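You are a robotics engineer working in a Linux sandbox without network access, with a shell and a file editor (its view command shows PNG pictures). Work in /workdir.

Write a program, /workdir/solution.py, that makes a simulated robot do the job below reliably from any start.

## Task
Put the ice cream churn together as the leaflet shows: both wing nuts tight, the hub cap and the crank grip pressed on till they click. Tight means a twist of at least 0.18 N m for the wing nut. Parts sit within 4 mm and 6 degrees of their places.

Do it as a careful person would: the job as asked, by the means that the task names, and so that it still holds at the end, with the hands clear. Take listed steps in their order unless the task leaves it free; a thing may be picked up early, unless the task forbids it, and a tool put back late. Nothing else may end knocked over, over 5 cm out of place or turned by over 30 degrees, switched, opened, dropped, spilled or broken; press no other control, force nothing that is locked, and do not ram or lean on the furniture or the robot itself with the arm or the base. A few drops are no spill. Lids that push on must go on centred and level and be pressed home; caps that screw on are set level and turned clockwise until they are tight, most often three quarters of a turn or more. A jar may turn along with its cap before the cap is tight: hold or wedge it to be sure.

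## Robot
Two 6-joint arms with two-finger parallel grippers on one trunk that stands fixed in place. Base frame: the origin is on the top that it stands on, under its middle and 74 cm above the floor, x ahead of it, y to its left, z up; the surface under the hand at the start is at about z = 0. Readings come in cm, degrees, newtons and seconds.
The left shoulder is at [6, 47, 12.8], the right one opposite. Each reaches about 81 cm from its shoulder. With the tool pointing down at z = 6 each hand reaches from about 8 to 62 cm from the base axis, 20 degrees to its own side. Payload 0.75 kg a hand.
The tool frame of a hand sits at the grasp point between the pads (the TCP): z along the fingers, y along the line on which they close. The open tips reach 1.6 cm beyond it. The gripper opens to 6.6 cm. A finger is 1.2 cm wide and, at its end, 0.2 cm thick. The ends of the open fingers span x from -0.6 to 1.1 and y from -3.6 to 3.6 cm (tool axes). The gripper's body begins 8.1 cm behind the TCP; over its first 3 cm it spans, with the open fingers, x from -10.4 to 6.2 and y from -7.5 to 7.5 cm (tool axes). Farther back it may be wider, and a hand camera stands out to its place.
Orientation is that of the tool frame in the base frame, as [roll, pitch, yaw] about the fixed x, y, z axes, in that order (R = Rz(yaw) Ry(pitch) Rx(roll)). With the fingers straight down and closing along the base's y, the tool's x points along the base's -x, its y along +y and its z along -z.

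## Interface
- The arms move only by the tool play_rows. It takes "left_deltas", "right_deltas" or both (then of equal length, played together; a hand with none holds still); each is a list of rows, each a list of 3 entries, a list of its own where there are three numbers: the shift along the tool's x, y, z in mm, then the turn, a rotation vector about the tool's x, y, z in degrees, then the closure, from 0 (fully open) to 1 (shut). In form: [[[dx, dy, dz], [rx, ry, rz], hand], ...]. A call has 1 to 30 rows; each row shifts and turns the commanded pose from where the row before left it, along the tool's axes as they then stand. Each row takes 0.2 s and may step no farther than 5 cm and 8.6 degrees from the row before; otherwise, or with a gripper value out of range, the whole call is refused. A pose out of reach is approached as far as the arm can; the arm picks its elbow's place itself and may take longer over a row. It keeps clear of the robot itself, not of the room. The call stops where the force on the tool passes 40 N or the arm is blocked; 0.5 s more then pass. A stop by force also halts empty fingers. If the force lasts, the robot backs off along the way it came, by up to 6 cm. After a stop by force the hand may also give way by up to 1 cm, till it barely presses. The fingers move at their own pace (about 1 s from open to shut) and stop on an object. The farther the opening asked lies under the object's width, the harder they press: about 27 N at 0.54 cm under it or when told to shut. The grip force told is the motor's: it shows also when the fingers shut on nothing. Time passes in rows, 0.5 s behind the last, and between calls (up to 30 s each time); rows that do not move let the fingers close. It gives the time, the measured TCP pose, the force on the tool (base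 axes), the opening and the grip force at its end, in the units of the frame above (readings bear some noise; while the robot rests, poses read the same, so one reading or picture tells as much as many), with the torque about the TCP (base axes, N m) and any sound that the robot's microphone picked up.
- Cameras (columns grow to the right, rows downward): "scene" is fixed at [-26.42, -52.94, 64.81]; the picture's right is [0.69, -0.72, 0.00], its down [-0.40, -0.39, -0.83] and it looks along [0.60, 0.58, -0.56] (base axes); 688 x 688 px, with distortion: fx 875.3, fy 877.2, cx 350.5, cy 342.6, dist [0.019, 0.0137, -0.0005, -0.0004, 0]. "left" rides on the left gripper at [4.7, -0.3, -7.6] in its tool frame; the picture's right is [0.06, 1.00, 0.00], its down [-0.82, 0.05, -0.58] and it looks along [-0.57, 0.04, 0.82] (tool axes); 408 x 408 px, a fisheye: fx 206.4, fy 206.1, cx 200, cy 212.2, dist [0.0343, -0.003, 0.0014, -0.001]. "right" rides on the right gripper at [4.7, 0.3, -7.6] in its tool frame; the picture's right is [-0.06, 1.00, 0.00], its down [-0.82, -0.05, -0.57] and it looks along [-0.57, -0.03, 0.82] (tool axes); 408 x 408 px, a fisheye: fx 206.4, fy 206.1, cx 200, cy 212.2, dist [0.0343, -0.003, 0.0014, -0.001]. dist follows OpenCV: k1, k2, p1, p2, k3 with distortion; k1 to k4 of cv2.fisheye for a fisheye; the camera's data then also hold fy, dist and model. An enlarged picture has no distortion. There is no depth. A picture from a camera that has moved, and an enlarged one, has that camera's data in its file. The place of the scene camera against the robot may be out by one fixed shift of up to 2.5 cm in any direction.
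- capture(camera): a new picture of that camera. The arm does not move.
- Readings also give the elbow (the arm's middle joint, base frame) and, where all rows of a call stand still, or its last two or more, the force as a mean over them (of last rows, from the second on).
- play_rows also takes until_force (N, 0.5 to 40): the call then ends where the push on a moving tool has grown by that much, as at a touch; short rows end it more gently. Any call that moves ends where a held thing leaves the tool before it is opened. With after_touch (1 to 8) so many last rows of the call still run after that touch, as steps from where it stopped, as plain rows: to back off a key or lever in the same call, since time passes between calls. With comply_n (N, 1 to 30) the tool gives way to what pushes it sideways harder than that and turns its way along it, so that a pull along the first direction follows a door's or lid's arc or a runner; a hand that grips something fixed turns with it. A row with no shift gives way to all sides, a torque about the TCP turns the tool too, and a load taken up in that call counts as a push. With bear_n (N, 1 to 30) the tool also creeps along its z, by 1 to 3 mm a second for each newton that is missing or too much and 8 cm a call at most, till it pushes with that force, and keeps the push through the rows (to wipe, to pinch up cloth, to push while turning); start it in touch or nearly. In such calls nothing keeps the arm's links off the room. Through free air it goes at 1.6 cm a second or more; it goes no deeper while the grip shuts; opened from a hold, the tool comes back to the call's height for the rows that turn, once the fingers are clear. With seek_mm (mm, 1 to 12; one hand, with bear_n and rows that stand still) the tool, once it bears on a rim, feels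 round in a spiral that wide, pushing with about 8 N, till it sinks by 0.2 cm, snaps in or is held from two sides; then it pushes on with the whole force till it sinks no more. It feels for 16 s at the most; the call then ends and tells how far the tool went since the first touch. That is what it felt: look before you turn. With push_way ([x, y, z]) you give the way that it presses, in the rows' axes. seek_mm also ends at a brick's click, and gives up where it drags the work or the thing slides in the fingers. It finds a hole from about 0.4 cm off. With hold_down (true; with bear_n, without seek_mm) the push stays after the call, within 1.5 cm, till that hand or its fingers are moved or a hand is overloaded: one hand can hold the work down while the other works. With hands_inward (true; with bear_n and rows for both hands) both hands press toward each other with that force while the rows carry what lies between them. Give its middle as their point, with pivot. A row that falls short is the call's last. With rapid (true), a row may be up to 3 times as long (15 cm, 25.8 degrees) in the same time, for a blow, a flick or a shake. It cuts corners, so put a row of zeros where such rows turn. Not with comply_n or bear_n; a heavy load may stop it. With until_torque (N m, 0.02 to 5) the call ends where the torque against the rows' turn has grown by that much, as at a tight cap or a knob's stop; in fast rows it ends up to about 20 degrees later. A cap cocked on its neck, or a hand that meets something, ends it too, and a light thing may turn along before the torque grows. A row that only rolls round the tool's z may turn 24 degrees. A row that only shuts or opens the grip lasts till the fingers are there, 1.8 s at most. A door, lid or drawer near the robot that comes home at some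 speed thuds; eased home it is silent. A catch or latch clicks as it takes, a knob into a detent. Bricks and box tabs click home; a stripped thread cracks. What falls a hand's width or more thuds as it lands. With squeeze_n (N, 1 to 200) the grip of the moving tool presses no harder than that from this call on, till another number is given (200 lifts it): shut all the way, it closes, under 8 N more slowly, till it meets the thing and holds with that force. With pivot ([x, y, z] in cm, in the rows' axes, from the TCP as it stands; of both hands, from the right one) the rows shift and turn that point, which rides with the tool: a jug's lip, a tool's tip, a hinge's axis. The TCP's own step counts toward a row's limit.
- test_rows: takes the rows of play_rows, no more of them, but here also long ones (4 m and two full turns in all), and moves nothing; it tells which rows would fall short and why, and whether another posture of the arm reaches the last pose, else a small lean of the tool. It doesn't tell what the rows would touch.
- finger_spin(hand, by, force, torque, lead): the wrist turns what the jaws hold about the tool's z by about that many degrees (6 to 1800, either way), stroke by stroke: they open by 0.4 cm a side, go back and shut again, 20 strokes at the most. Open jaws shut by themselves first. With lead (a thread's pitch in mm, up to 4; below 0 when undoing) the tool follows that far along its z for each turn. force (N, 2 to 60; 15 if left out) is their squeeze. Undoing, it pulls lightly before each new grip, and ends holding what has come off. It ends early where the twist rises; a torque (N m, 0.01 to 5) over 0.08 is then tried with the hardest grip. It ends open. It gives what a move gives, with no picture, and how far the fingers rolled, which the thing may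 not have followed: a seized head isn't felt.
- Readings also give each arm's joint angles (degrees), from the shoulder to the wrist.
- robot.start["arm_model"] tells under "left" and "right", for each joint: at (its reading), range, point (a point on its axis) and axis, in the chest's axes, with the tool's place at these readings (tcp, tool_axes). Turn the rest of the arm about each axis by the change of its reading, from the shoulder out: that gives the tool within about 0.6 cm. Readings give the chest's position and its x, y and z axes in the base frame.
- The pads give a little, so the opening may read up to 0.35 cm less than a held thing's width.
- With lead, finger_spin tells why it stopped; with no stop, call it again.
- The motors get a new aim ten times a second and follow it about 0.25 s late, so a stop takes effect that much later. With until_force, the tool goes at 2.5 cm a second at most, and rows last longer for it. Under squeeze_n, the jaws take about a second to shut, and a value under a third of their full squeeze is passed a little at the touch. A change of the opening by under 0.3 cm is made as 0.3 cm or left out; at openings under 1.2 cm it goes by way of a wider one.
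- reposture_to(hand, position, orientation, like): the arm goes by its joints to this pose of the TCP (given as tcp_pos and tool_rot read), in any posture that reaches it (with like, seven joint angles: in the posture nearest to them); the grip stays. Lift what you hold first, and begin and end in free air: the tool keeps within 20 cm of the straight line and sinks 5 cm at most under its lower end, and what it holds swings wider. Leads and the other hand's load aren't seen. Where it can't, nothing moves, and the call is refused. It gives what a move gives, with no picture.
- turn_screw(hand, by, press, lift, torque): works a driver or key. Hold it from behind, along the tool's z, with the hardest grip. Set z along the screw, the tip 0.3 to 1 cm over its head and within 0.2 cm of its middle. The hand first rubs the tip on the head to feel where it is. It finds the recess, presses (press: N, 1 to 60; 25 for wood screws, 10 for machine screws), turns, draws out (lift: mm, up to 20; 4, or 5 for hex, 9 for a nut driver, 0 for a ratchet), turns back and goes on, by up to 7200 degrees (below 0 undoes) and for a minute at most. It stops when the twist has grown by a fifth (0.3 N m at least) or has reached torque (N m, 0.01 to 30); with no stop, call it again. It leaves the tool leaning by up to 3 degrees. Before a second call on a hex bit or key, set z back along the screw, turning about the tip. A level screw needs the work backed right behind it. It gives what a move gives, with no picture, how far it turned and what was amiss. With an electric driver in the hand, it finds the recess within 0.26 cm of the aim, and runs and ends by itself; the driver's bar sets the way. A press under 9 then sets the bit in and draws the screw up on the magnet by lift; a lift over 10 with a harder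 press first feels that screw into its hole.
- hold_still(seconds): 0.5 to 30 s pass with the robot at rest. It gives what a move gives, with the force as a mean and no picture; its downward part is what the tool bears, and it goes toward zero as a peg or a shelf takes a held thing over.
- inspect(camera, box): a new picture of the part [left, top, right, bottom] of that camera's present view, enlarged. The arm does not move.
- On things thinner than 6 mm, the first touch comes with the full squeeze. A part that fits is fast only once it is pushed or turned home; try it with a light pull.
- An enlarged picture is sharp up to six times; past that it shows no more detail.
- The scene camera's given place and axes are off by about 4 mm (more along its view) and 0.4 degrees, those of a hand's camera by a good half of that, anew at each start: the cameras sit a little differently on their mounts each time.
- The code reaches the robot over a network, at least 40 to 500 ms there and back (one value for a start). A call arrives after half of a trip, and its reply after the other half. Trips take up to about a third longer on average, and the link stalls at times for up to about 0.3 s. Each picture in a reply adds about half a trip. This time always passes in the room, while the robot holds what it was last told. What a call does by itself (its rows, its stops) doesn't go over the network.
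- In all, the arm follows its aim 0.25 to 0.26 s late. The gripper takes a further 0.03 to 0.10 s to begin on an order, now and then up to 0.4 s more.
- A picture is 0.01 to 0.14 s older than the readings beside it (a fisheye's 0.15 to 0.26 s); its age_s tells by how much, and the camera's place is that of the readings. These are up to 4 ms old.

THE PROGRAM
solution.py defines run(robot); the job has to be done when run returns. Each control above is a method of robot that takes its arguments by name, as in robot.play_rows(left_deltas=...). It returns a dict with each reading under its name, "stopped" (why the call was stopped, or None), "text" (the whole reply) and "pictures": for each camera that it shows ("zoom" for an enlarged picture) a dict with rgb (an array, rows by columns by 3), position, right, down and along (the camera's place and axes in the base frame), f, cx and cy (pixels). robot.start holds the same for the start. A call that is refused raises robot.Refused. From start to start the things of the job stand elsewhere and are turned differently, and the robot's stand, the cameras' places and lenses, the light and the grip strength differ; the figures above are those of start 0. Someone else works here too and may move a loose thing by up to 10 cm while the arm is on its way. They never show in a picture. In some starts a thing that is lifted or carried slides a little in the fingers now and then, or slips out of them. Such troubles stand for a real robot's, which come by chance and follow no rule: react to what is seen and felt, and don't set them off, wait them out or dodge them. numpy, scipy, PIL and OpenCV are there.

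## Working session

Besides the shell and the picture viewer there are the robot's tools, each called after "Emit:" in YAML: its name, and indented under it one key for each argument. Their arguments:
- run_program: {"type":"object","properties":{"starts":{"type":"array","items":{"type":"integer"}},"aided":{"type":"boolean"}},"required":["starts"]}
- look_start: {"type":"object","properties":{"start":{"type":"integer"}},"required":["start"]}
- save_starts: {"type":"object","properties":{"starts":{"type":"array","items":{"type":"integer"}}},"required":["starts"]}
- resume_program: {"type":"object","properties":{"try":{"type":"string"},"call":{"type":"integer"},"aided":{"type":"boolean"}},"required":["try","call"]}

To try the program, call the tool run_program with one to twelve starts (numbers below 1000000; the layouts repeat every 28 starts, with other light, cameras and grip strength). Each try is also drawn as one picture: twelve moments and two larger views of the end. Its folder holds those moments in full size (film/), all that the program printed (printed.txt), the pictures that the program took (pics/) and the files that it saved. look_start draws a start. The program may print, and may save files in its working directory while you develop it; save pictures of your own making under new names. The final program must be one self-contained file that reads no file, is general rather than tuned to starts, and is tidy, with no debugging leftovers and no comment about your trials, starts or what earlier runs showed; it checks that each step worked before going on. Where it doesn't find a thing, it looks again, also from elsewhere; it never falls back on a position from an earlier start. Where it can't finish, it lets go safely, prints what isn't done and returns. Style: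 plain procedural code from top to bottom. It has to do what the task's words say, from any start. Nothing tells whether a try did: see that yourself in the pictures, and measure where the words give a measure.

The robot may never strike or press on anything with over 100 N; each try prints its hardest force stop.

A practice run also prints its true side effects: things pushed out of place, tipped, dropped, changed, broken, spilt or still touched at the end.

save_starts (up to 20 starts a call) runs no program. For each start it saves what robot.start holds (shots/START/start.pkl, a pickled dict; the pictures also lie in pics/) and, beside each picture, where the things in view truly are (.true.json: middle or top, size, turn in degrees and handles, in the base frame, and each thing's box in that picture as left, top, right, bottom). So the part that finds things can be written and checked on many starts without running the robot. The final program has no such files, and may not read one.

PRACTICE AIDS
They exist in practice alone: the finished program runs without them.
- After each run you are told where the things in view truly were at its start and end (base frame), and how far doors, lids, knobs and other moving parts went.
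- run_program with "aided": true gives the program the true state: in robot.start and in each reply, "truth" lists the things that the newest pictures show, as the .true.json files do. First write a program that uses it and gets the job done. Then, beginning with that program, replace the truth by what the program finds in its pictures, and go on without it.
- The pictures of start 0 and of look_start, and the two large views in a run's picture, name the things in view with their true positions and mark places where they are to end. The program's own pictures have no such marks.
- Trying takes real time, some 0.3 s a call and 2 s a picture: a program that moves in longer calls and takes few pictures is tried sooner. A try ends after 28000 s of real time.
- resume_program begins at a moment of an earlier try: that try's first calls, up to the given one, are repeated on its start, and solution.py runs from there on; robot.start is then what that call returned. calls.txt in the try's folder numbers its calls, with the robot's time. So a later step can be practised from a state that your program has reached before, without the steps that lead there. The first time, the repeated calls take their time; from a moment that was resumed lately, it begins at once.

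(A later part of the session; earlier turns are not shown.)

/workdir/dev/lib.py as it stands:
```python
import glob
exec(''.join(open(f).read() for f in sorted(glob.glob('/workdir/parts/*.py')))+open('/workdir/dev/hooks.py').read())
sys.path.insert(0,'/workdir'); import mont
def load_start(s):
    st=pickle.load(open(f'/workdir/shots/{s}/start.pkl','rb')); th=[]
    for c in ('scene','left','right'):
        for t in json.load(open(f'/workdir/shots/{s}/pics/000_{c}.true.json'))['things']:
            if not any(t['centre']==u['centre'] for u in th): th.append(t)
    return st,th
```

```bash
cd /workdir; cat parts/g_search.py; cat dev/hooks.py dev/common.py dev/xr.py build.py
```

```text
# ---------------------------------------------------------------- finding things

CELL = 0.4
TABLE = np.stack(np.broadcast_arrays(np.arange(0, 80, CELL)[:, None], np.arange(-72, 72, CELL), 0.5), -1)
BALL = unit(np.vstack([level(circle(1, n=8), z) for z in (-0.9, 0, 0.9)])) * 1.05
LARGE = ('tub', 'block', 'bridge', 'can', 'dasher')
# Bounds on the brightness, redness and yellowness of the small parts, against the table's.
COLOURS = {'lid': ((-0.2, -0.26, -0.38), (1, -0.03, -0.03)), 'bush': ((-2, -0.25, 0.2), (1, 0.4, 2)),
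           'nut': ((-1, -0.4, -0.7), (2, -0.04, -0.12)), 'crank': ((-2, 0.05, -0.45), (0.3, 2, 0.5)),
           'cap': ((-3, -0.3, -0.6), (-0.4, 0.03, -0.05)), 'grip': ((-0.6, -0.04, -0.06), (0.3, 0.22, 0.35))}
# Places of the tool from which the hands' cameras between them see all of the table.
STATIONS = (('left', 25, 14), ('right', 26, -22), ('left', 42, 22), ('right', 42, -16), ('left', 30, 50), ('right', 40, -40),
            ('left', 46, 46), ('right', 18, -8), ('left', 18, 26), ('right', 50, -28), ('left', 40, 2), ('right', 32, 2))


def cells_behind(eye, points):
    """The rows and columns of the table's cells that lie behind points, as seen from the eye."""
    shadow = eye + (points - eye) * eye[2] / np.maximum(eye[2] - points[..., 2:], 1)
    return ((shadow - TABLE[0, 0])[..., :2] / CELL).round().astype(np.int32)


def table_in_sight(picture):
    """Which cells of the table lie open to the camera?"""
    camera = picture['camera']
    covers = [apply(T, np.vstack([level(slab(hx + 0.7, hy + 0.7, r + 0.7, x), z) for z in (z0, z1 + 0.4)]))
              for T, (x, hx, hy, r, z0, z1) in obstacles()]
    for hand in HANDS:
        T = place_of(hand)
        covers += [apply(T, np.vstack(finger_rings(arms[hand]['opening'], side, fat=0.25))) for side in (1, -1)]
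        if camera != hand + ' camera':
            balls = np.vstack([carried(T, HAND_BALLS), arm_balls(hand, arms[hand]['joints'])])
            covers += [ball[:3] + BALL * (ball[3] + 0.5) for ball in balls]
    hidden = np.zeros(TABLE.shape[:2], np.uint8)
    for points in covers:
        cv2.fillConvexPoly(hidden, cv2.convexHull(cells_behind(place_of(camera)[:3, 3], points)[:, ::-1].copy()), 1)
    return (hidden == 0) & in_view(picture, apply(inv(place_of(camera)), TABLE))


def on_cells(picture, layer):
    """A layer of the picture, laid out on the table's cells."""
    u = pixels(picture, apply(inv(place_of(picture['camera'])), TABLE)).astype(np.float32)
    return cv2.remap(layer, u, None, cv2.INTER_LINEAR)


def paper_map(picture):
    """The camera's place and, for each cell, whether it looks like paper (1) or like the table (-1)."""
    cells, yellow = table_in_sight(picture), on_cells(picture, np.log(smooth(picture)) @ TONES[:, 2])
    wood = np.median(yellow[cells & (TABLE[..., 0] < 45) & (np.abs(TABLE[..., 1]) < 45)])
    return place_of(picture['camera'])[:3, 3], np.pad(np.clip((wood - yellow - 0.15) / 0.1, -1, 1) * cells, 1)


def place_leaflet(maps):
    """Finds the foot of the leaflet, which faces the robot, in the paper maps of several pictures."""
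    across, up = [a.ravel() for a in np.meshgrid(np.arange(-24.5, 25), np.arange(-3.5, 4))]
    points = np.stack([across, np.where(up > 0, up * np.cos(rad(LEAFLET_SLOPE)), up), np.maximum(up, 0) * np.sin(rad(LEAFLET_SLOPE))], 1)
    inside = (np.abs(across) < 21) & (up > 0)
    places = np.stack(np.meshgrid(np.arange(38, 66, 0.7), np.arange(-35, 45, 1.0), 0), -1).reshape(-1, 3)
    best = -np.inf, None
    for yaw in np.arange(-102, -77, 2):
        votes = 0
        for eye, paper in maps:
            cells = np.clip(cells_behind(eye, places[:, None] + apply(rz(yaw), points)) + 1, 0, np.array(paper.shape) - 1)
            seen = paper[cells[..., 0], cells[..., 1]]
            votes = votes + np.where(inside, seen, -2 * np.maximum(seen, 0)).sum(1)
        best = max(best, (votes.max(), shift(places[votes.argmax()]) @ rz(yaw)), key=lambda pair: pair[0])
    assume('leaflet', None, best[1], 0, 0)


def spots(picture, apart):
    """Places on the open table, within reach, where edges of several directions meet; the plainest first."""
    cells = table_in_sight(picture) & (np.minimum(*[norm(TABLE - SHOULDER[hand]) for hand in HANDS]) < 70)
    maps = np.array([cv2.GaussianBlur(on_cells(picture, layer) * cells, (0, 0), 0.9 / CELL) for layer in edge_maps(picture, 1)])
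    strength = np.sqrt(maps * np.roll(maps, 6, 0)).mean(0) * cells
    found = []
    while strength.max() > 0.16:
        found.append(TABLE.reshape(-1, 3)[strength.argmax()])
        strength[norm(TABLE - found[-1]) < apart] = 0
    return found


def guesses(picture, name, centre, reach):
    """Tries a thing's outline, however it may rest, at all places within reach of a point. Gives matches and poses."""
    shape, view = MESHES[kind(name)], inv(place_of(picture['camera']))
    scale = picture['f'] / norm(apply(view, centre))
    shrink = int(np.clip(scale * shape['radius'] / 13, 1, 8))
    maps, step = edge_maps(picture, shrink), 1.7 * shrink / scale
    offsets = np.stack(np.meshgrid(*[np.arange(-reach, reach + step, step)] * 2, [0]), -1).reshape(-1, 3)
    found = []
    for rest in RESTS[kind(name)]:
        period = SYMMETRY[kind(name)] if abs(rest[2, 2]) > 0.9 else 360
        for yaw in np.arange(0, period, min(deg(2 * step / shape['radius']), 15)):
            T = shift(centre * (1, 1, 0)) @ rz(yaw) @ rest
            P, D = outline(picture, shape, view @ T, most=60)
            if len(P) < 6:
                continue
            bins = np.round(heading(edge_pixels(picture, view @ T, P, D)[1]) / 15).astype(int) % 12
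            u = (pixels(picture, (apply(view @ T, P) + (offsets @ view[:3, :3].T)[:, None]).astype(np.float32)) + 0.5) / shrink
            inside = ((u > 0) & (u < maps.shape[1])).all(-1)
            u = u.astype(int) * inside[..., None]
            match = np.where(inside, maps[bins, u[..., 1], u[..., 0]], 0.3).mean(1)
            found.append((match.max(), shift(offsets[match.argmax()]) @ T))
    return found


def colour_fits(picture, name, T):
    """Has the picture the part's colour at this pose?"""
    if kind(name) not in COLOURS:
        return True
    shape, T = MESHES[kind(name)], inv(place_of(picture['camera'])) @ T
    corners = pixels(picture, apply(T, shape['points'])).clip(-2000, 2000).round().astype(np.int32)
    mask = np.zeros(picture['rgb'].shape[:2], np.uint8)
    for face in shape['faces']:
        cv2.fillConvexPoly(mask, corners[face], 1)
    apart, tones = cv2.distanceTransform(1 - mask, cv2.DIST_L2, 3), np.log(smooth(picture)) @ TONES
    colour = np.median(tones[apart == 0], 0) - np.median(tones[(apart > 0) & (apart < 0.6 * np.sqrt(mask.sum()) + 2)], 0)
    return (colour > COLOURS[kind(name)][0]).all() and (colour < COLOURS[kind(name)][1]).all()


def refined(picture, name, T):
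    """Fits a guess closely. Gives the share of its edges met, less something for what is hidden, and its pose."""
    shape, view = MESHES[kind(name)], inv(place_of(picture['camera']))
    A = spread(view @ shift(apply(T, shape['middle'])), (0.3, 0.3, 0.7), (2, 2, 5))
    if abs(T[2, 2]) < 0.5:
        A = np.linalg.cholesky(A @ A.T + np.outer(*[spread(view @ T, 0, 12)[:, 5]] * 2))
    blockers = blockers_in(picture['camera'], name)
    y, _, score = fine_fit(picture, shape, view @ T, A, blockers, np.zeros(6), 3)
    T = twist(A @ y) @ view @ T
    shown = len(outline(picture, shape, T, *blockers, most=400)[0]) / max(len(outline(picture, shape, T, most=400)[0]), 1)
    if not score or not in_view(picture, apply(T, shape['middle'])):
        return 0, inv(view) @ T
    return score * min(0.55 + 0.6 * shown, 1) - 0.04 * (lean(inv(view) @ T) > 135), inv(view) @ T


def best_guess(picture, name, centres, reach):
    """The best of a few unlike guesses, closely fitted."""
    tried = []
    for match, T in sorted((guess for centre in centres for guess in guesses(picture, name, centre, reach)), key=lambda guess: -guess[0]):
        if match > 0.45 and len(tried) < 5 and all(norm((T - U)[:3, 3]) > 2 or norm(turn_of(inv(T) @ U)) > 25 for U in tried):
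            tried.append(T)
    fits = sorted((refined(picture, name, T) for T in tried), key=lambda fit: -fit[0])
    return next((fit for fit in fits if fit[0] > MATCH and colour_fits(picture, name, fit[1])), (0, None))


def recognise(picture, names, centre):
    """Which of the named things lies near this point in an enlarged picture? It is then measured and believed."""
    if picture is None:
        return None
    names = {kind(name): name for name in reversed(names)}.values()
    score, T, name = max((best_guess(picture, name, [centre], 2.5) + (name,) for name in names), key=lambda fit: fit[0])
    say('  recognise', picture['camera'], centre, name, '%.2f' % score); debug_picture(picture, name, T)
    if score < (MATCH + 0.03 if name == 'grip' else MATCH + 0.09):
        return None
    saved = snapshot()
    assume_resting(name, settled(name, T), 3, 10)
    if (measure(picture, name) or 0) < MATCH:
        return go_back(saved)
    return name


def missing(names=('tub', 'block') + PARTS):
    return [name for name in names if name not in frames]


def find_large(robot, camera, picture, name):
    score, T = best_guess(picture, name, spots(picture, 10), 8)
    if score:
        middle = apply(T, MESHES[name]['middle'])
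        recognise(shoot(robot, camera, middle, 1.25 * MESHES[name]['radius']), [name], middle)


def search(robot, camera, near):
    """Looks for the missing things in a camera's view: the large by their outlines, the small spot by spot."""
    picture = shoot(robot, camera)
    study(picture, landmarks())
    for name in missing(LARGE):
        find_large(robot, camera, picture, name)
    for spot in sorted(spots(picture, 3.5), key=lambda spot: norm((spot - near)[:2]))[:18]:
        small = [name for name in missing() if name not in LARGE]
        if small and table_in_sight(picture)[tuple(cells_behind(spot, spot))]:
            recognise(shoot(robot, camera, spot, 5.5), small, spot)


def go_to_station(robot, hand, x, y):
    T = shift(x, y, 27) @ pointing(heading((x, y, 0) - SHOULDER[hand]) / 2, 0)
    park(robot, other_hand(hand))
    set_opening(robot, hand, FULL_OPENING)
    travel(robot, hand, joints_for(hand, T)[0])


def find(robot, names, near):
    """Looks for things with the scene camera and then, station by station, with the hands. Gives whether it found them."""
    search(robot, 'scene', near)
    for hand, x, y in sorted(STATIONS, key=lambda station: norm(station[1:] - near[:2])):
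        if missing(names):
            go_to_station(robot, hand, x, y)
            search(robot, hand, near)
    if missing(names):
        park(robot, hand)
        search(robot, 'scene', near)
    return not missing(names)


def survey(robot):
    """Places the cameras, the tub and the leaflet, and then the parts."""
    first = {hand: dict(robot.start['pictures'][hand], camera=hand + ' camera') for hand in HANDS}
    find_large(robot, 'scene', dict(robot.start['pictures']['scene'], camera='scene'), 'tub')
    for hand in HANDS:
        study(first[hand], [hand + ' fingers', 'tub'])
    maps = [paper_map(first[hand]) for hand in HANDS if 'tub' in frames and doubt('tub', hand + ' camera') < 0.5]
    maps.append(paper_map(dict(robot.start['pictures']['scene'], camera='scene')))
    for hand in HANDS:
        park(robot, hand)
    place_leaflet(maps + [paper_map(shoot(robot, 'scene'))] * 2)
    find(robot, ('tub',) + PARTS, np.array([25, 0, 0]))


# ================================================================ DEV HOOKS
import sys, os, json, pickle, time, traceback, glob
np.set_printoptions(precision=2, suppress=True, linewidth=200)
DEV = dict(calls=0, truth={}, n=0, t0=time.time(), sheet=[], time=0)
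FULL = {'churn tub': 'tub', 'freezer can': 'can', 'dasher': 'dasher', 'can lid': 'lid', 'churn bridge': 'bridge', 'brass bush': 'bush', 'churn crank': 'crank', 'wing nut': 'nut', 'hub cap': 'cap', 'crank grip': 'grip', 'dasher block': 'block', 'ice cream churn leaflet': 'leaflet'}
CENTRE = {'tub': (0, 0, 8.8), 'can': (0, 0, 5.8), 'dasher': (0, 0, 9), 'lid': (0, 0, 1.15), 'bridge': (0, 0, .57), 'bush': (0, 0, 1.05), 'crank': (2.35, 0, 1.4), 'nut': (0, 0, 1.0), 'cap': (0, 0, .85), 'grip': (0, 0, 2.05), 'block': (0, 0, 1.2), 'leaflet': (0, 9.65, 13.3)}
def truth_poses(t):
    k = FULL[t['name']]
    Rs = [rz(t['yaw'])] if t['tilt'] < 20 else [rz(t['yaw'] + a) @ rx(t['tilt']) for a in (0, 90, 180, 270)]
    if k == 'crank': Rs.append(rz(t['yaw'] + 180))
    return [shift(t['centre']) @ R @ shift(-np.array(CENTRE[k])) for R in Rs]
def draw(pic, names, size=None):
    im = np.clip(255 * (pic['rgb'] / 255.) ** 0.7, 0, 255).astype(np.uint8)
    C = inv(place_of(pic['camera']))
    for k, name in enumerate(names):
        if name not in frames: continue
        T = C @ place_of(name)
        P = outline(pic, shape_of(name), T, *blockers_in(pic['camera'], name), most=600)[0]
        for x, y in np.round(pixels(pic, apply(T, P))).astype(int):
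            im[y, x] = [(0, 255, 0), (0, 255, 255), (255, 255, 0), (255, 0, 255)][k % 4]
    return im
def save(name, im): cv2.imwrite(name, im[..., ::-1], [cv2.IMWRITE_JPEG_QUALITY, 93])
def say(*a): print('[%d]' % DEV['calls'], *a)
class Spy:
    def __init__(s, r): s._r = r; s.start = r.start; s.Refused = r.Refused
    def __getattr__(s, n):
        f = getattr(s._r, n)
        def g(**k):
            DEV['calls'] += 1
            r = f(**k)
            DEV['time'] = r.get('time_s', DEV['time'])
            if r.get('truth'): DEV['truth'] = r['truth']
            odd = [l for l in r['text'].split('\n') if not l.startswith(('left_', 'right_', 'time_s', 'chest', 'left joints', 'right joints')) and l.strip()] if n not in ('capture', 'inspect') else []
            if odd or r.get('stopped'): say(n, 'stopped:', r.get('stopped'), odd, {k: v for k, v in r.items() if 'sound' in k})
            DEV['last'] = r
            return r
        return g
_study = study
def study(picture, names):
    if picture is None: return {}
    before = {n: place_of(n) for n in names if n in frames}
    out = _study(picture, names)
    if CFG.get('sheets', True):
        DEV['n'] += 1; os.makedirs('looks', exist_ok=True)
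        save('looks/%03d.jpg' % DEV['n'], draw(picture, [n for n in names if out.get(n) is not None]))
    say('  pic', DEV['n'], picture['camera'], 'f%d' % picture['f'], ' '.join('%s %.2f' % (n, s) for n, s in out.items() if s is not None))
    return out
def debug_picture(pic, name, T):
    im = np.clip(255 * (pic['rgb'] / 255.) ** 0.7, 0, 255).astype(np.uint8)
    if T is not None:
        V = inv(place_of(pic['camera'])) @ T
        for x, y in np.round(pixels(pic, apply(V, outline(pic, shape_of(name), V, most=600)[0]))).astype(int): im[y, x] = (0, 255, 0)
    DEV['n'] += 1; os.makedirs('looks', exist_ok=True); save('looks/%03d.jpg' % DEV['n'], im); say('  pic', DEV['n'])
def against_truth(names, ref=None):
    def err(n):
        c = apply(place_of(n), CENTRE[kind(n)])
        ts = [t for t in DEV['truth'] if FULL.get(t['name']) == kind(n)]
        if not ts: return None
        t = min(ts, key=lambda t: norm(c - t['centre']))
        return c - t['centre'], t
    e0 = err(ref) if ref else None
    for n in names:
        e = err(n) if n in frames else None
        if e: say('   truth', n, e[1]['centre'], 'yaw', e[1]['yaw'], 'tilt', e[1]['tilt'], '| belief-truth', e[0] - (e0[0] if e0 else 0), 'yaw %.0f tilt %.1f' % (heading(place_of(n)[:3, 0]), lean(place_of(n))))
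def checkpoint(label):
    pickle.dump(dict(root=root, frames=frames, arms=arms, calls=DEV['calls'], n=DEV['n']), open('ck_%s.pkl' % label.replace(' ', '_'), 'wb'))
    say('== checkpoint', label, 'sim %.0f s, real %.0f s' % (DEV['time'], time.time() - DEV['t0']))
def restore(path):
    d = pickle.load(open(path, 'rb')); root[:] = d['root']; frames.clear(); frames.update(d['frames']); arms.update(d['arms']); DEV['calls'] = d['calls']; [arms[h].setdefault('clicked', False) for h in HANDS]
CFG = json.load(open('/workdir/dev/cfg.json'))
def aided_find(robot):
    for h in HANDS:
        study(dict(robot.start['pictures'][h], camera=h + ' camera'), [h + ' fingers'])
    for h in HANDS:
        C = shift(SHOULDER[h] * (1, 1, 0)) @ rz(83 if h == 'left' else -83)
    th = list(robot.start['truth'])
    for t in json.load(open('/workdir/dev/layouts.json'))[str(int(os.getcwd().split('start')[-1].split('_')[0]) % 28)]:
        if not any(t['name'] == u['name'] and norm(np.array(t['centre']) - u['centre']) < 3 for u in th): th.append(t)
    nuts = ['first nut', 'second nut']; cand = {}
    for t in th:
        if t['name'] in FULL:
            k = FULL[t['name']]; n = nuts.pop(0) if k == 'nut' else k
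            cand[n] = truth_poses(t); rest(n, cand[n][0], 0.3, 1)
    pics = [dict(robot.start['pictures']['scene'], camera='scene')] + [dict(robot.start['pictures'][h], camera=h + ' camera') for h in HANDS]
    for p in pics: study(p, ['tub', 'block'])
    for h in HANDS: park(robot, h)
    study(shoot(robot, 'scene'), ['tub', 'block', 'bridge'])
    for n, Ts in cand.items():
        if len(Ts) > 1:
            pic = shoot(robot, 'scene', middle_of(n), 5); sc = []
            for T in Ts:
                frames[n]['pose'] = T; sc.append((measure(pic, n, 2) or 0) if pic else 0)
                if pic:
                    V = inv(place_of('scene')) @ T; P, D = outline(pic, shape_of(n), V); A = spread(V, 0.15, 2)
                    sc[-1] = fine_fit(pic, shape_of(n), V, A, (), *rough_fit(pic, V, A, P, D))[2] or 0
            say(n, 'hyp', np.array(sc)); rest(n, Ts[int(np.argmax(sc))], 0.15, 2)
rest=assume_resting
real_run=run
def run(robot):
    sys.stdout = open('log.txt', 'w', buffering=1)
    robot = Spy(robot)
    try:
        if CFG.get('resume'):
            restore(CFG['resume'])
        main(robot)
    except Exception:
        traceback.print_exc(file=sys.stdout)
    checkpoint('end'); sys.stdout=sys.__stdout__; print(''.join(l for l in open('log.txt') if not l.startswith('['))[-1500:])
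_survey=survey
def survey(robot):
    _survey(robot); say('missing',missing()); against_truth(THINGS); checkpoint('survey')
def main(robot):
    if not CFG.get('resume'): return real_run(robot)
    for name in PARTS[PARTS.index(CFG['part']):]:
        if not do_step(robot,name): break
    for hand in HANDS: park(robot,hand)
import sys,glob,json
src=''.join(open(f).read() for f in sorted(glob.glob('/workdir/parts/*.py')))
mode=sys.argv[1] if len(sys.argv)>1 else 'final'
if mode!='final':
    cfg={}
    for a in sys.argv[2:]:
        k,v=a.split('=',1)
        try: cfg[k]=json.loads(v)
        except Exception: cfg[k]=v
    json.dump(cfg,open('/workdir/dev/cfg.json','w'))
    src+=open('/workdir/dev/hooks.py').read()+open('/workdir/dev/common.py').read()+open(f'/workdir/dev/{mode}.py').read()
open('/workdir/solution.py','w').write(src)
compile(src,'solution.py','exec'); print('built',mode,src.count('\n'),'lines')
```

```bash
cd /workdir; ls runs | tail -12; grep -n "" runs/029_start1/log.txt | sed -n '/first nut on/,$p' | cut -c1-190 | head -150
```

```text
028_start36
028_start39
028_start42
028_start45
028_start49
028_start52
028_start55
029_start0
029_start1
029_start16
029_start4
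029_start9
265:[355] == checkpoint first nut on sim 470 s, real 543 s
266:[355] stance left (np.float64(-1.3972520202956957), 0) -80.0
267:[361]   pic 117 left camera f206 tub 0.71 bridge 0.69 dasher 0.69 bush 0.77 first nut 0.66
268:[361]   pic 118 left camera f602 tub 0.62 bridge 0.77 first nut 0.73
269:[361]   pic 119 scene f4012 bridge 0.81 dasher 0.77 first nut 0.76 bush 0.81
270:[361]   nut z 17.382870837174302
271:[361]    truth first nut [33.0, 18.2, 18.4] yaw -15.0 tilt 0 | belief-truth [-0.09 -0.06 -0.  ] yaw -15 tilt 0.6
272:[371]   pic 120 left camera f206 tub 0.73 bridge 0.80 dasher 0.72 bush 0.78 first nut 0.66
273:[371]   pic 121 left camera f621 bridge 0.75 first nut 0.69
274:[371]   pic 122 scene f4012 bridge 0.30 dasher 0.75 first nut 0.35 bush 0.80
275:[371]   nut z 17.36898664672514
276:[371]    truth first nut [33.0, 18.2, 18.4] yaw -96.0 tilt 0 | belief-truth [-0.42  0.01 -0.02] yaw -95 tilt 0.4
277:[393]   pic 123 left camera f206 tub 0.77 bridge 0.83 dasher 0.68 bush 0.78 first nut 0.64
278:[393]   pic 124 left camera f614 bridge 0.70 first nut 0.63
279:[393]   pic 125 scene f4012 bridge 0.30 dasher 0.75 first nut 0.30 bush 0.81
280:[393]   nut z 17.23171963716198
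281:[393]    truth first nut [33.0, 18.2, 18.2] yaw 94.0 tilt 0 | belief-truth [-0.47  0.12  0.05] yaw 95 tilt 0.2
282:[416]   pic 126 left camera f206 tub 0.78 bridge 0.82 dasher 0.65 bush 0.77 first nut 0.71
283:[416]   pic 127 left camera f627 bridge 0.30 first nut 0.68
284:[416]   pic 128 scene f4003 bridge 0.30 dasher 0.74 first nut 0.31 bush 0.81
285:[416]   nut z 17.16327027900298
286:[416]    truth first nut [32.9, 18.2, 18.1] yaw 83.0 tilt 0 | belief-truth [-0.36  0.15  0.08] yaw 84 tilt 0.2
287:[438]   pic 129 left camera f206 tub 0.76 bridge 0.83 dasher 0.68 bush 0.77 first nut 0.67
288:[438]   pic 130 left camera f596 bridge 0.71 first nut 0.64
289:[438]   pic 131 scene f4003 bridge 0.30 dasher 0.75 first nut 0.28 bush 0.82
290:[438]   nut z 17.00272338779078
291:[438]    truth first nut [32.9, 18.2, 18.0] yaw -91.0 tilt 0 | belief-truth [-0.45  0.12  0.02] yaw -90 tilt 0.2
292:[453]   pic 132 left camera f206 tub 0.77 bridge 0.83 dasher 0.69 bush 0.78 first nut 0.68
293:[453]   pic 133 left camera f620 bridge 0.68 first nut 0.67
294:[453]   pic 134 scene f4003 tub 0.31 bridge 0.23 dasher 0.75 first nut 0.30 bush 0.82
295:[453]   nut z 16.912466629226646
296:[453]    truth first nut [32.9, 18.2, 17.9] yaw -97.0 tilt 0 | belief-truth [-0.47  0.12  0.03] yaw -96 tilt 0.2
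297:[463]   pic 135 left camera f206 tub 0.76 bridge 0.83 dasher 0.72 bush 0.78 first nut 0.67
298:[463]   pic 136 left camera f620 bridge 0.62 first nut 0.66
299:[463]   pic 137 scene f4003 bridge 0.21 dasher 0.73 first nut 0.28 bush 0.82
300:[463]   nut z 16.854746678127544
301:[463]    truth first nut [32.9, 18.2, 17.8] yaw 83.0 tilt 0 | belief-truth [-0.55  0.13  0.07] yaw 85 tilt 0.4
302:[466]     more -54.12757832116373 -0.030255558123261566
303:[467]     more -36.46436337126085 0.03005081635204632
304:[468]     more -18.67211921995339 0.030433108578979958
305:[469]     more -1.063866545155765 0.06018073464330152
306:[470]     more 14.560794587422382 0.04013879829377811
307:[471]     more 31.484407163949946 0.010109361335109264
308:[472]     more 48.99618158678618 0.030117643857372662
309:[473]     more 66.80909782533189 0.009708554743710634
310:[474]     more 84.49970248569329 0.04051849114396207
311:[475]     more 101.69116872128564 8.243753577578252e-06
312:[476]     more 118.56449760543174 0.13002301977077915
313:[477]     more 128.55262719467248 0.21993101180315403
314:[478]     more 132.6500653978653 0.24880183249035231
315:[479]     more 134.64808965825242 0.32915946924237793
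316:[481] == checkpoint first nut done sim 659 s, real 708 s
317:[481]    truth first nut [32.9, 18.2, 17.8] yaw -83.0 tilt 0 | belief-truth [-0.55  0.13  0.02] yaw -94 tilt 0.4
318:[481] plan second nut right tilt -45 None
319:[490]   pic 138 right camera f206 crank 0.84 second nut 0.67
320:[490]   pic 139 right camera f721 second nut 0.67
321:[490]   pic 140 scene f4014 
322:[494]   pic 141 right camera f206 second nut 0.64
323:[494]   pic 142 right camera f615 second nut 0.63
324:[503]   pic 143 right camera f206 second nut 0.69
325:[503]   pic 144 right camera f486 second nut 0.67
326:[503]   pic 145 scene f4012 
327:[509]   pic 146 right camera f206 bridge 0.79 tub 0.69 dasher 0.74 second nut 0.75 bush 0.78 first nut 0.54
328:[509]   pic 147 right camera f582 tub 0.72 bridge 0.77 second nut 0.70
329:[509]   pic 148 scene f4006 tub 0.67 bridge 0.80 dasher 0.74 second nut 0.76 bush 0.79
330:[514]   pic 149 right camera f206 tub 0.73 bridge 0.81 dasher 0.74 second nut 0.72 bush 0.76 first nut 0.54
331:[514]   pic 150 right camera f582 tub 0.75 bridge 0.78 second nut 0.71
332:[514]   pic 151 scene f4000 tub 0.66 bridge 0.79 dasher 0.74 second nut 0.76 bush 0.78
333:[517]    lined [-0.04  0.11 -0.09]
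334:[521]    lined [ 0.04  0.04 -0.1 ]
335:[522]    sink -0.05 [ 0.04 -0.02  0.16] [-1.2, -5.23, 6.6]
336:[522]   stopped at 0.10506211964937939
337:[522]    truth second nut [28.8, 2.3, 18.4] yaw -149.0 tilt 0 | belief-truth [0.08 0.03 0.04] yaw -149 tilt 0.5
338:[528]   pic 152 right camera f206 tub 0.75 bridge 0.71 dasher 0.73 bush 0.76 first nut 0.60 second nut 0.71
339:[528]   pic 153 right camera f767 tub 0.66 bridge 0.75 second nut 0.73
340:[528]   pic 154 scene f4009 tub 0.67 bridge 0.80 dasher 0.75 second nut 0.70 bush 0.78
341:[528] == checkpoint second nut on sim 714 s, real 757 s
342:[528] stance left (np.float64(-62.18383358355946), 0) -110.0
343:[537]   pic 155 left camera f206 tub 0.74 bridge 0.69 second nut 0.68
344:[537]   pic 156 left camera f606 tub 0.69 bridge 0.73 second nut 0.69
345:[537]   pic 157 scene f4006 tub 0.66 bridge 0.79 second nut 0.70 bush 0.76
346:[537]   nut z 17.407327701788915
347:[537]    truth second nut [28.8, 2.3, 18.4] yaw -149.0 tilt 0 | belief-truth [ 0.  0. -0.] yaw -150 tilt 0.6
348:[546]   pic 158 left camera f206 tub 0.70 bridge 0.69 dasher 0.73 bush 0.75 second nut 0.41
349:[546]   pic 159 left camera f563 tub 0.68 bridge 0.66 second nut 0.38
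350:[546]   pic 160 scene f4006 tub 0.30 bridge 0.38 second nut 0.40
351:Setback with the second nut: the second nut is not on its stud.
352:[549] stance left (np.float64(-62.29696385289008), 0) -140.0
353:[556]   pic 161 left camera f206 tub 0.70 bridge 0.75 dasher 0.72 bush 0.77 second nut 0.38 first nut 0.63
354:[556]   pic 162 left camera f598 tub 0.64 bridge 0.70 second nut 0.34
355:[556]   pic 163 scene f4000 tub 0.64 bridge 0.77 second nut 0.43 bush 0.82
356:Setback with the second nut: the second nut is not on its stud.
357:[558] stance left (np.float64(-62.141801889198526), 0) -140.0
358:[564]   pic 164 left camera f206 tub 0.69 bridge 0.72 dasher 0.70 bush 0.77 first nut 0.59 second nut 0.40
359:[564]   pic 165 left camera f597 tub 0.63 bridge 0.69 second nut 0.36
360:[564]   pic 166 scene f4006 tub 0.65 bridge 0.78 second nut 0.41 bush 0.83
361:Setback with the second nut: the second nut is not on its stud.
362:[566] stance left (np.float64(-17.158726671348802), 0) -80.0
363:[572]   pic 167 left camera f206 tub 0.70 bridge 0.72 dasher 0.74 bush 0.78 first nut 0.62 second nut 0.37
364:[572]   pic 168 left camera f602 tub 0.63 bridge 0.68 second nut 0.36
365:[572]   pic 169 scene f4006 tub 0.66 bridge 0.77 second nut 0.42
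366:Setback with the second nut: the second nut is not on its stud.
367:[574] stance left (np.float64(-17.16153522599111), 0) -80.0
368:[581]   pic 170 left camera f206 tub 0.69 bridge 0.72 dasher 0.71 bush 0.77 first nut 0.62 second nut 0.41
369:[581]   pic 171 left camera f601 tub 0.65 bridge 0.70 second nut 0.36
370:[581]   pic 172 scene f4006 tub 0.65 bridge 0.77 second nut 0.41 bush 0.82
371:Setback with the second nut: the second nut is not on its stud.
372:[583] stance left (np.float64(-17.15861917502147), 0) -80.0
373:[589]   pic 173 left camera f206 tub 0.69 bridge 0.72 dasher 0.71 bush 0.77 first nut 0.63 second nut 0.37
374:[589]   pic 174 left camera f595 tub 0.63 bridge 0.68 second nut 0.39
375:[589]   pic 175 scene f4006 tub 0.65 bridge 0.78 second nut 0.41
376:Setback with the second nut: the second nut is not on its stud.
377:Not done: second nut, crank, cap, grip.
378:[593] == checkpoint end sim 807 s, real 829 s
```

```bash
cd /workdir; cat dev/m.py dev/t5.py; grep -n "checkpoint" runs/029_start*/log.txt | cut -c1-120
```

```text
import sys,glob; sys.path.insert(0,'/workdir'); import mont
run=sorted(glob.glob('/workdir/runs/'+sys.argv[1]+'*'))[-1] if sys.argv[1]!='-' else sorted(glob.glob('/workdir/runs/*'))[-1]
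fs=[f'{run}/looks/{int(a):03d}.jpg' for a in sys.argv[4:]]
mont.mont(fs,'/workdir/pics/a.png',int(sys.argv[2]),int(sys.argv[3]))
exec(open('/workdir/dev/lib.py').read()); exec(open('/workdir/dev/common.py').read())
L=json.load(open('/workdir/dev/layouts.json'))
def setup(s,seed=0):
    st,_=load_start(s); begin_belief(st); rng=np.random.default_rng(seed+s)
    nuts=['first nut','second nut']
    for t in L[str(s)]:
        if t['name'] in FULL:
            k=FULL[t['name']]; n=nuts.pop(0) if k=='nut' else k
            Ts=truth_poses(t); T=Ts[0]
            if t['tilt']>20: T=Ts[[0,2][rng.integers(2)] if k=='nut' else [1,3][rng.integers(2)]]
            rest(n,T,0.1,1)
if __name__=='__main__':
  for s in eval(sys.argv[1]):
    setup(s); out=[]; t0=time.time()
    for n in PARTS:
        local=seats_for(n,SEATS[kind(n)][1]); legs=[]
        try:
            for _ in range(5):
                c=0; hand,same,g,stop=plan_move(n,place_of('tub')@local,SEATS[kind(n)][3]+2,0); legs.append('%s%d'%(hand[0],round(deg(np.arctan2(-g[2,0],-g[2,2])))))
                if not legs[1:]: c0=c
                if stop is None: break
                assume(n,None,settled(n,stop[0]),0.1,1)
            out.append('%s %s %.0f'%(kind(n)[:3],'>'.join(legs),c0))
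        except Setback as e: out.append('%s FAIL %s'%(n.upper(),middle_of(n).round()))
        assume(n,'tub',local[0],0.1,1)
        try:
            if kind(n)=='nut': choose_stance(n,apply(place_of(n),(0,0,.9)),np.array([[-140], [-110], [-80]]) + np.linspace(0, STROKE + 10, 9),4.6)
            if n in('cap','grip'): choose_stance(n,apply(place_of(n),(0,0,MESHES[n]['points'][:,2].max())),np.array([[-90],[90]]),0)
        except Setback as e: out.append('NOSTANCE')
    print(s,'%.0fs'%(time.time()-t0),'|'.join(out),flush=True)
runs/029_start0/log.txt:73:[42] == checkpoint survey sim 67 s, real 95 s
runs/029_start0/log.txt:110:[93] == checkpoint can on sim 134 s, real 176 s
runs/029_start0/log.txt:111:[93] == checkpoint can done sim 134 s, real 176 s
runs/029_start0/log.txt:153:[152] == checkpoint dasher on sim 208 s, real 264 s
runs/029_start0/log.txt:154:[152] == checkpoint dasher done sim 208 s, real 264 s
runs/029_start0/log.txt:192:[205] == checkpoint lid on sim 302 s, real 381 s
runs/029_start0/log.txt:193:[205] == checkpoint lid done sim 302 s, real 381 s
runs/029_start0/log.txt:222:[251] == checkpoint bridge on sim 362 s, real 441 s
runs/029_start0/log.txt:223:[251] == checkpoint bridge done sim 362 s, real 441 s
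runs/029_start0/log.txt:256:[300] == checkpoint bush on sim 419 s, real 499 s
runs/029_start0/log.txt:257:[300] == checkpoint bush done sim 419 s, real 499 s
runs/029_start0/log.txt:900:[844] == checkpoint end sim 1018 s, real 1044 s
runs/029_start1/log.txt:64:[63] == checkpoint survey sim 130 s, real 146 s
runs/029_start1/log.txt:98:[113] == checkpoint can on sim 193 s, real 219 s
runs/029_start1/log.txt:99:[113] == checkpoint can done sim 193 s, real 219 s
runs/029_start1/log.txt:141:[171] == checkpoint dasher on sim 260 s, real 303 s
runs/029_start1/log.txt:142:[171] == checkpoint dasher done sim 260 s, real 303 s
runs/029_start1/log.txt:175:[217] == checkpoint lid on sim 311 s, real 363 s
runs/029_start1/log.txt:176:[217] == checkpoint lid done sim 311 s, real 363 s
runs/029_start1/log.txt:205:[258] == checkpoint bridge on sim 364 s, real 431 s
runs/029_start1/log.txt:206:[258] == checkpoint bridge done sim 364 s, real 431 s
runs/029_start1/log.txt:241:[314] == checkpoint bush on sim 427 s, real 502 s
runs/029_start1/log.txt:242:[314] == checkpoint bush done sim 427 s, real 502 s
runs/029_start1/log.txt:265:[355] == checkpoint first nut on sim 470 s, real 543 s
runs/029_start1/log.txt:316:[481] == checkpoint first nut done sim 659 s, real 708 s
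runs/029_start1/log.txt:341:[528] == checkpoint second nut on sim 714 s, real 757 s
runs/029_start1/log.txt:378:[593] == checkpoint end sim 807 s, real 829 s
runs/029_start16/log.txt:40:[17] == checkpoint survey sim 16 s, real 57 s
runs/029_start16/log.txt:73:[63] == checkpoint can on sim 83 s, real 117 s
runs/029_start16/log.txt:74:[63] == checkpoint can done sim 83 s, real 117 s
runs/029_start16/log.txt:114:[121] == checkpoint dasher on sim 148 s, real 197 s
runs/029_start16/log.txt:115:[121] == checkpoint dasher done sim 148 s, real 197 s
runs/029_start16/log.txt:148:[166] == checkpoint lid on sim 199 s, real 263 s
runs/029_start16/log.txt:149:[166] == checkpoint lid done sim 199 s, real 263 s
runs/029_start16/log.txt:258:[327] == checkpoint bridge on sim 428 s, real 522 s
runs/029_start16/log.txt:259:[327] == checkpoint bridge done sim 428 s, real 522 s
runs/029_start16/log.txt:292:[380] == checkpoint bush on sim 497 s, real 586 s
runs/029_start16/log.txt:293:[380] == checkpoint bush done sim 497 s, real 586 s
runs/029_start16/log.txt:341:[465] == checkpoint first nut on sim 593 s, real 681 s
runs/029_start16/log.txt:373:[518] == checkpoint end sim 668 s, real 735 s
runs/029_start4/log.txt:40:[16] == checkpoint survey sim 15 s, real 57 s
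runs/029_start4/log.txt:73:[63] == checkpoint can on sim 95 s, real 128 s
runs/029_start4/log.txt:74:[63] == checkpoint can done sim 95 s, real 128 s
runs/029_start4/log.txt:115:[120] == checkpoint dasher on sim 169 s, real 218 s
runs/029_start4/log.txt:116:[120] == checkpoint dasher done sim 169 s, real 218 s
runs/029_start4/log.txt:149:[166] == checkpoint lid on sim 225 s, real 290 s
runs/029_start4/log.txt:150:[166] == checkpoint lid done sim 225 s, real 290 s
runs/029_start4/log.txt:179:[212] == checkpoint bridge on sim 288 s, real 353 s
runs/029_start4/log.txt:180:[212] == checkpoint bridge done sim 288 s, real 353 s
runs/029_start4/log.txt:212:[259] == checkpoint bush on sim 353 s, real 431 s
runs/029_start4/log.txt:213:[259] == checkpoint bush done sim 353 s, real 431 s
runs/029_start4/log.txt:236:[303] == checkpoint first nut on sim 419 s, real 487 s
runs/029_start4/log.txt:293:[459] == checkpoint end sim 674 s, real 667 s
runs/029_start9/log.txt:65:[35] == checkpoint survey sim 57 s, real 90 s
runs/029_start9/log.txt:99:[86] == checkpoint can on sim 133 s, real 172 s
runs/029_start9/log.txt:100:[86] == checkpoint can done sim 133 s, real 172 s
runs/029_start9/log.txt:141:[139] == checkpoint dasher on sim 203 s, real 256 s
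runs/029_start9/log.txt:142:[139] == checkpoint dasher done sim 203 s, real 256 s
runs/029_start9/log.txt:176:[186] == checkpoint lid on sim 265 s, real 329 s
runs/029_start9/log.txt:177:[186] == checkpoint lid done sim 265 s, real 329 s
runs/029_start9/log.txt:206:[230] == checkpoint bridge on sim 331 s, real 395 s
runs/029_start9/log.txt:207:[230] == checkpoint bridge done sim 331 s, real 395 s
runs/029_start9/log.txt:240:[278] == checkpoint bush on sim 407 s, real 480 s
runs/029_start9/log.txt:241:[278] == checkpoint bush done sim 407 s, real 480 s
runs/029_start9/log.txt:263:[315] == checkpoint first nut on sim 467 s, real 528 s
runs/029_start9/log.txt:315:[449] == checkpoint end sim 688 s, real 687 s
```

```bash
cd /workdir; sed -n 149,200p runs/029_start16/log.txt | cut -c1-200; sed -n 176,206p runs/029_start9/log.txt | cut -c1-200
```

```text
[166] == checkpoint lid done sim 199 s, real 263 s
[166]    truth lid [24.4, 6.8, 13.9] yaw 83.0 tilt 1 | belief-truth [-0.04 -0.01  0.12] yaw -61 tilt 1.0
[166] plan bridge right tilt 45 None
[175]   pic 58 right camera f206 bridge 0.81 tub 0.76 crank 0.70
[175]   pic 59 right camera f724 bridge 0.84
[175]   pic 60 scene f5031 bridge 0.82
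[179]   pic 61 right camera f206 bridge 0.79 tub 0.77 crank 0.68
[179]   pic 62 right camera f606 bridge 0.84 crank 0.77
[187]   pic 63 right camera f206 bridge 0.77
[187]   pic 64 right camera f479 bridge 0.82
[187]   pic 65 scene f4984 bridge 0.81
[193]   pic 66 right camera f206 bridge 0.81
[193]   pic 67 right camera f488 bridge 0.82
[193]   pic 68 scene f4970 
[198]   pic 69 right camera f206 bridge 0.79
[198]   pic 70 right camera f493 bridge 0.82
[198]   pic 71 scene f4970 
[201]    lined [-0.02  0.04 -0.15]
[202]    sink 4.25 [-0.03 -0.03  0.22] [0.28, 6.23, -0.63]
[203]    sink 3.65 [-0.    0.12  0.08] [0.38, 7.47, -0.03]
[204]    sink 3.05 [0.   0.11 0.38] [0.31, 7.48, -0.45]
[205]    felt round 3.434319006236616 -> 2.222858545517613
[206]    sink 1.62 [-0.04  0.18  0.47] [0.11, 8.5, 2.06]
[207]    felt round 2.0938775017243825 -> 2.0999251704697106
[207]   stopped at 2.0999251704697106
[207]    truth bridge [23.7, 6.7, 18.3] yaw 179.0 tilt 2 | belief-truth [ 0.64  0.09 -0.01] yaw -1 tilt 1.8
[212]   pic 72 right camera f206 bridge 0.83
[212]   pic 73 right camera f493 bridge 0.83
[212]   pic 74 scene f4970 
[215]    lined [-0.03 -0.03 -0.01]
[216]    sink 1.85 [-0.04  0.16  0.17] [0.79, 9.05, -0.37]
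[217]    sink 1.25 [-0.03  0.11  0.75] [0.45, 8.78, 1.5]
[218]    felt round 1.9994140424973903 -> 1.9745645948786343
[218]   stopped at 1.9745645948786343
[218]    truth bridge [23.6, 6.6, 18.2] yaw 180.0 tilt 1 | belief-truth [ 0.58  0.05 -0.04] yaw -0 tilt 2.0
[222]   pic 75 right camera f206 bridge 0.83
[222]   pic 76 right camera f493 bridge 0.83
[222]   pic 77 scene f4977 
[225]    lined [ 0.03 -0.04 -0.26]
[226]    sink 1.72 [-0.02 -0.05  0.36] [0.07, 2.2, -1.76]
[227]    felt round 2.088145922023868 -> 2.0853166057584307
[227]   stopped at 2.0853166057584307
[227]    truth bridge [23.8, 6.6, 18.3] yaw 179.0 tilt 2 | belief-truth [ 0.6   0.07 -0.03] yaw -1 tilt 2.0
[231]   pic 78 right camera f206 bridge 0.82
[231]   pic 79 right camera f493 bridge 0.83
[231]   pic 80 scene f5013 bridge 0.83
[235]   pic 81 right camera f206 bridge 0.82
[235]   pic 82 right camera f493 bridge 0.82
[235]   pic 83 scene f4970 bridge 0.81
[238]    lined [-0.05 -0.06 -0.11]
[239]    sink 1.84 [-0.04 -0.04  0.31] [-0.39, 5.29, 1.87]
[240]    felt round 2.1466539465589545 -> 2.124923797255276
[186] == checkpoint lid on sim 265 s, real 329 s
[186] == checkpoint lid done sim 265 s, real 329 s
[186]    truth lid [16.5, 2.5, 13.9] yaw 58.0 tilt 0 | belief-truth [-0.01 -0.04  0.08] yaw -69 tilt 0.5
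[186] plan bridge right tilt 10 None
[195]   pic 71 right camera f206 tub 0.69 bridge 0.83 block 0.79
[195]   pic 72 right camera f741 bridge 0.83
[195]   pic 73 scene f3520 bridge 0.81
[199]   pic 74 right camera f206 bridge 0.82 tub 0.56 block 0.76
[199]   pic 75 right camera f628 bridge 0.82
[207]   pic 76 right camera f206 bridge 0.83
[207]   pic 77 right camera f512 bridge 0.82
[207]   pic 78 scene f3532 bridge 0.81
[212]   pic 79 right camera f206 bridge 0.82 tub 0.81
[212]   pic 80 right camera f544 bridge 0.83 tub 0.74
[212]   pic 81 scene f3517 tub 0.73 bridge 0.81 can 0.83 lid 0.73
[215]    lined [-0.01 -0.19  0.21]
[216]    sink 4.25 [0.03 0.09 0.02] [0.31, 0.57, -0.28]
[217]    sink 3.65 [-0.01  0.05  0.01] [1.63, 6.98, 0.08]
[218]    sink 3.05 [-0.01  0.11  0.  ] [1.77, 5.02, -0.17]
[219]    sink 2.45 [-0.04  0.06  0.07] [1.75, 6.13, -0.22]
[220]    sink 1.85 [-0.03  0.01  0.24] [1.54, 6.15, -0.22]
[221]    sink 1.25 [-0.01  0.05  0.29] [1.58, 5.52, -0.32]
[222]    sink 0.65 [0.   0.02 0.07] [1.77, 6.24, -0.45]
[223]    sink 0.05 [0.   0.04 0.07] [1.32, 5.05, -0.17]
[224]    sink -0.20 [0.   0.07 0.27] [0.99, 4.16, 4.41]
[224]   stopped at 0.06544657814724775
[224]    truth bridge [16.4, 2.6, 16.2] yaw 97.0 tilt 0 | belief-truth [0.07 0.04 0.06] yaw 97 tilt 0.7
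[230]   pic 82 right camera f206 tub 0.76 dasher 0.77 bridge 0.82
[230]   pic 83 right camera f732 tub 0.59 bridge 0.84 dasher 0.69
[230]   pic 84 scene f3522 tub 0.69 bridge 0.80 dasher 0.74
[230] == checkpoint bridge on sim 331 s, real 395 s
```

```bash
cd /workdir; python dev/m.py 029_start16 3 480 66 67 68 69 79 80
```

```text
(no output)
```

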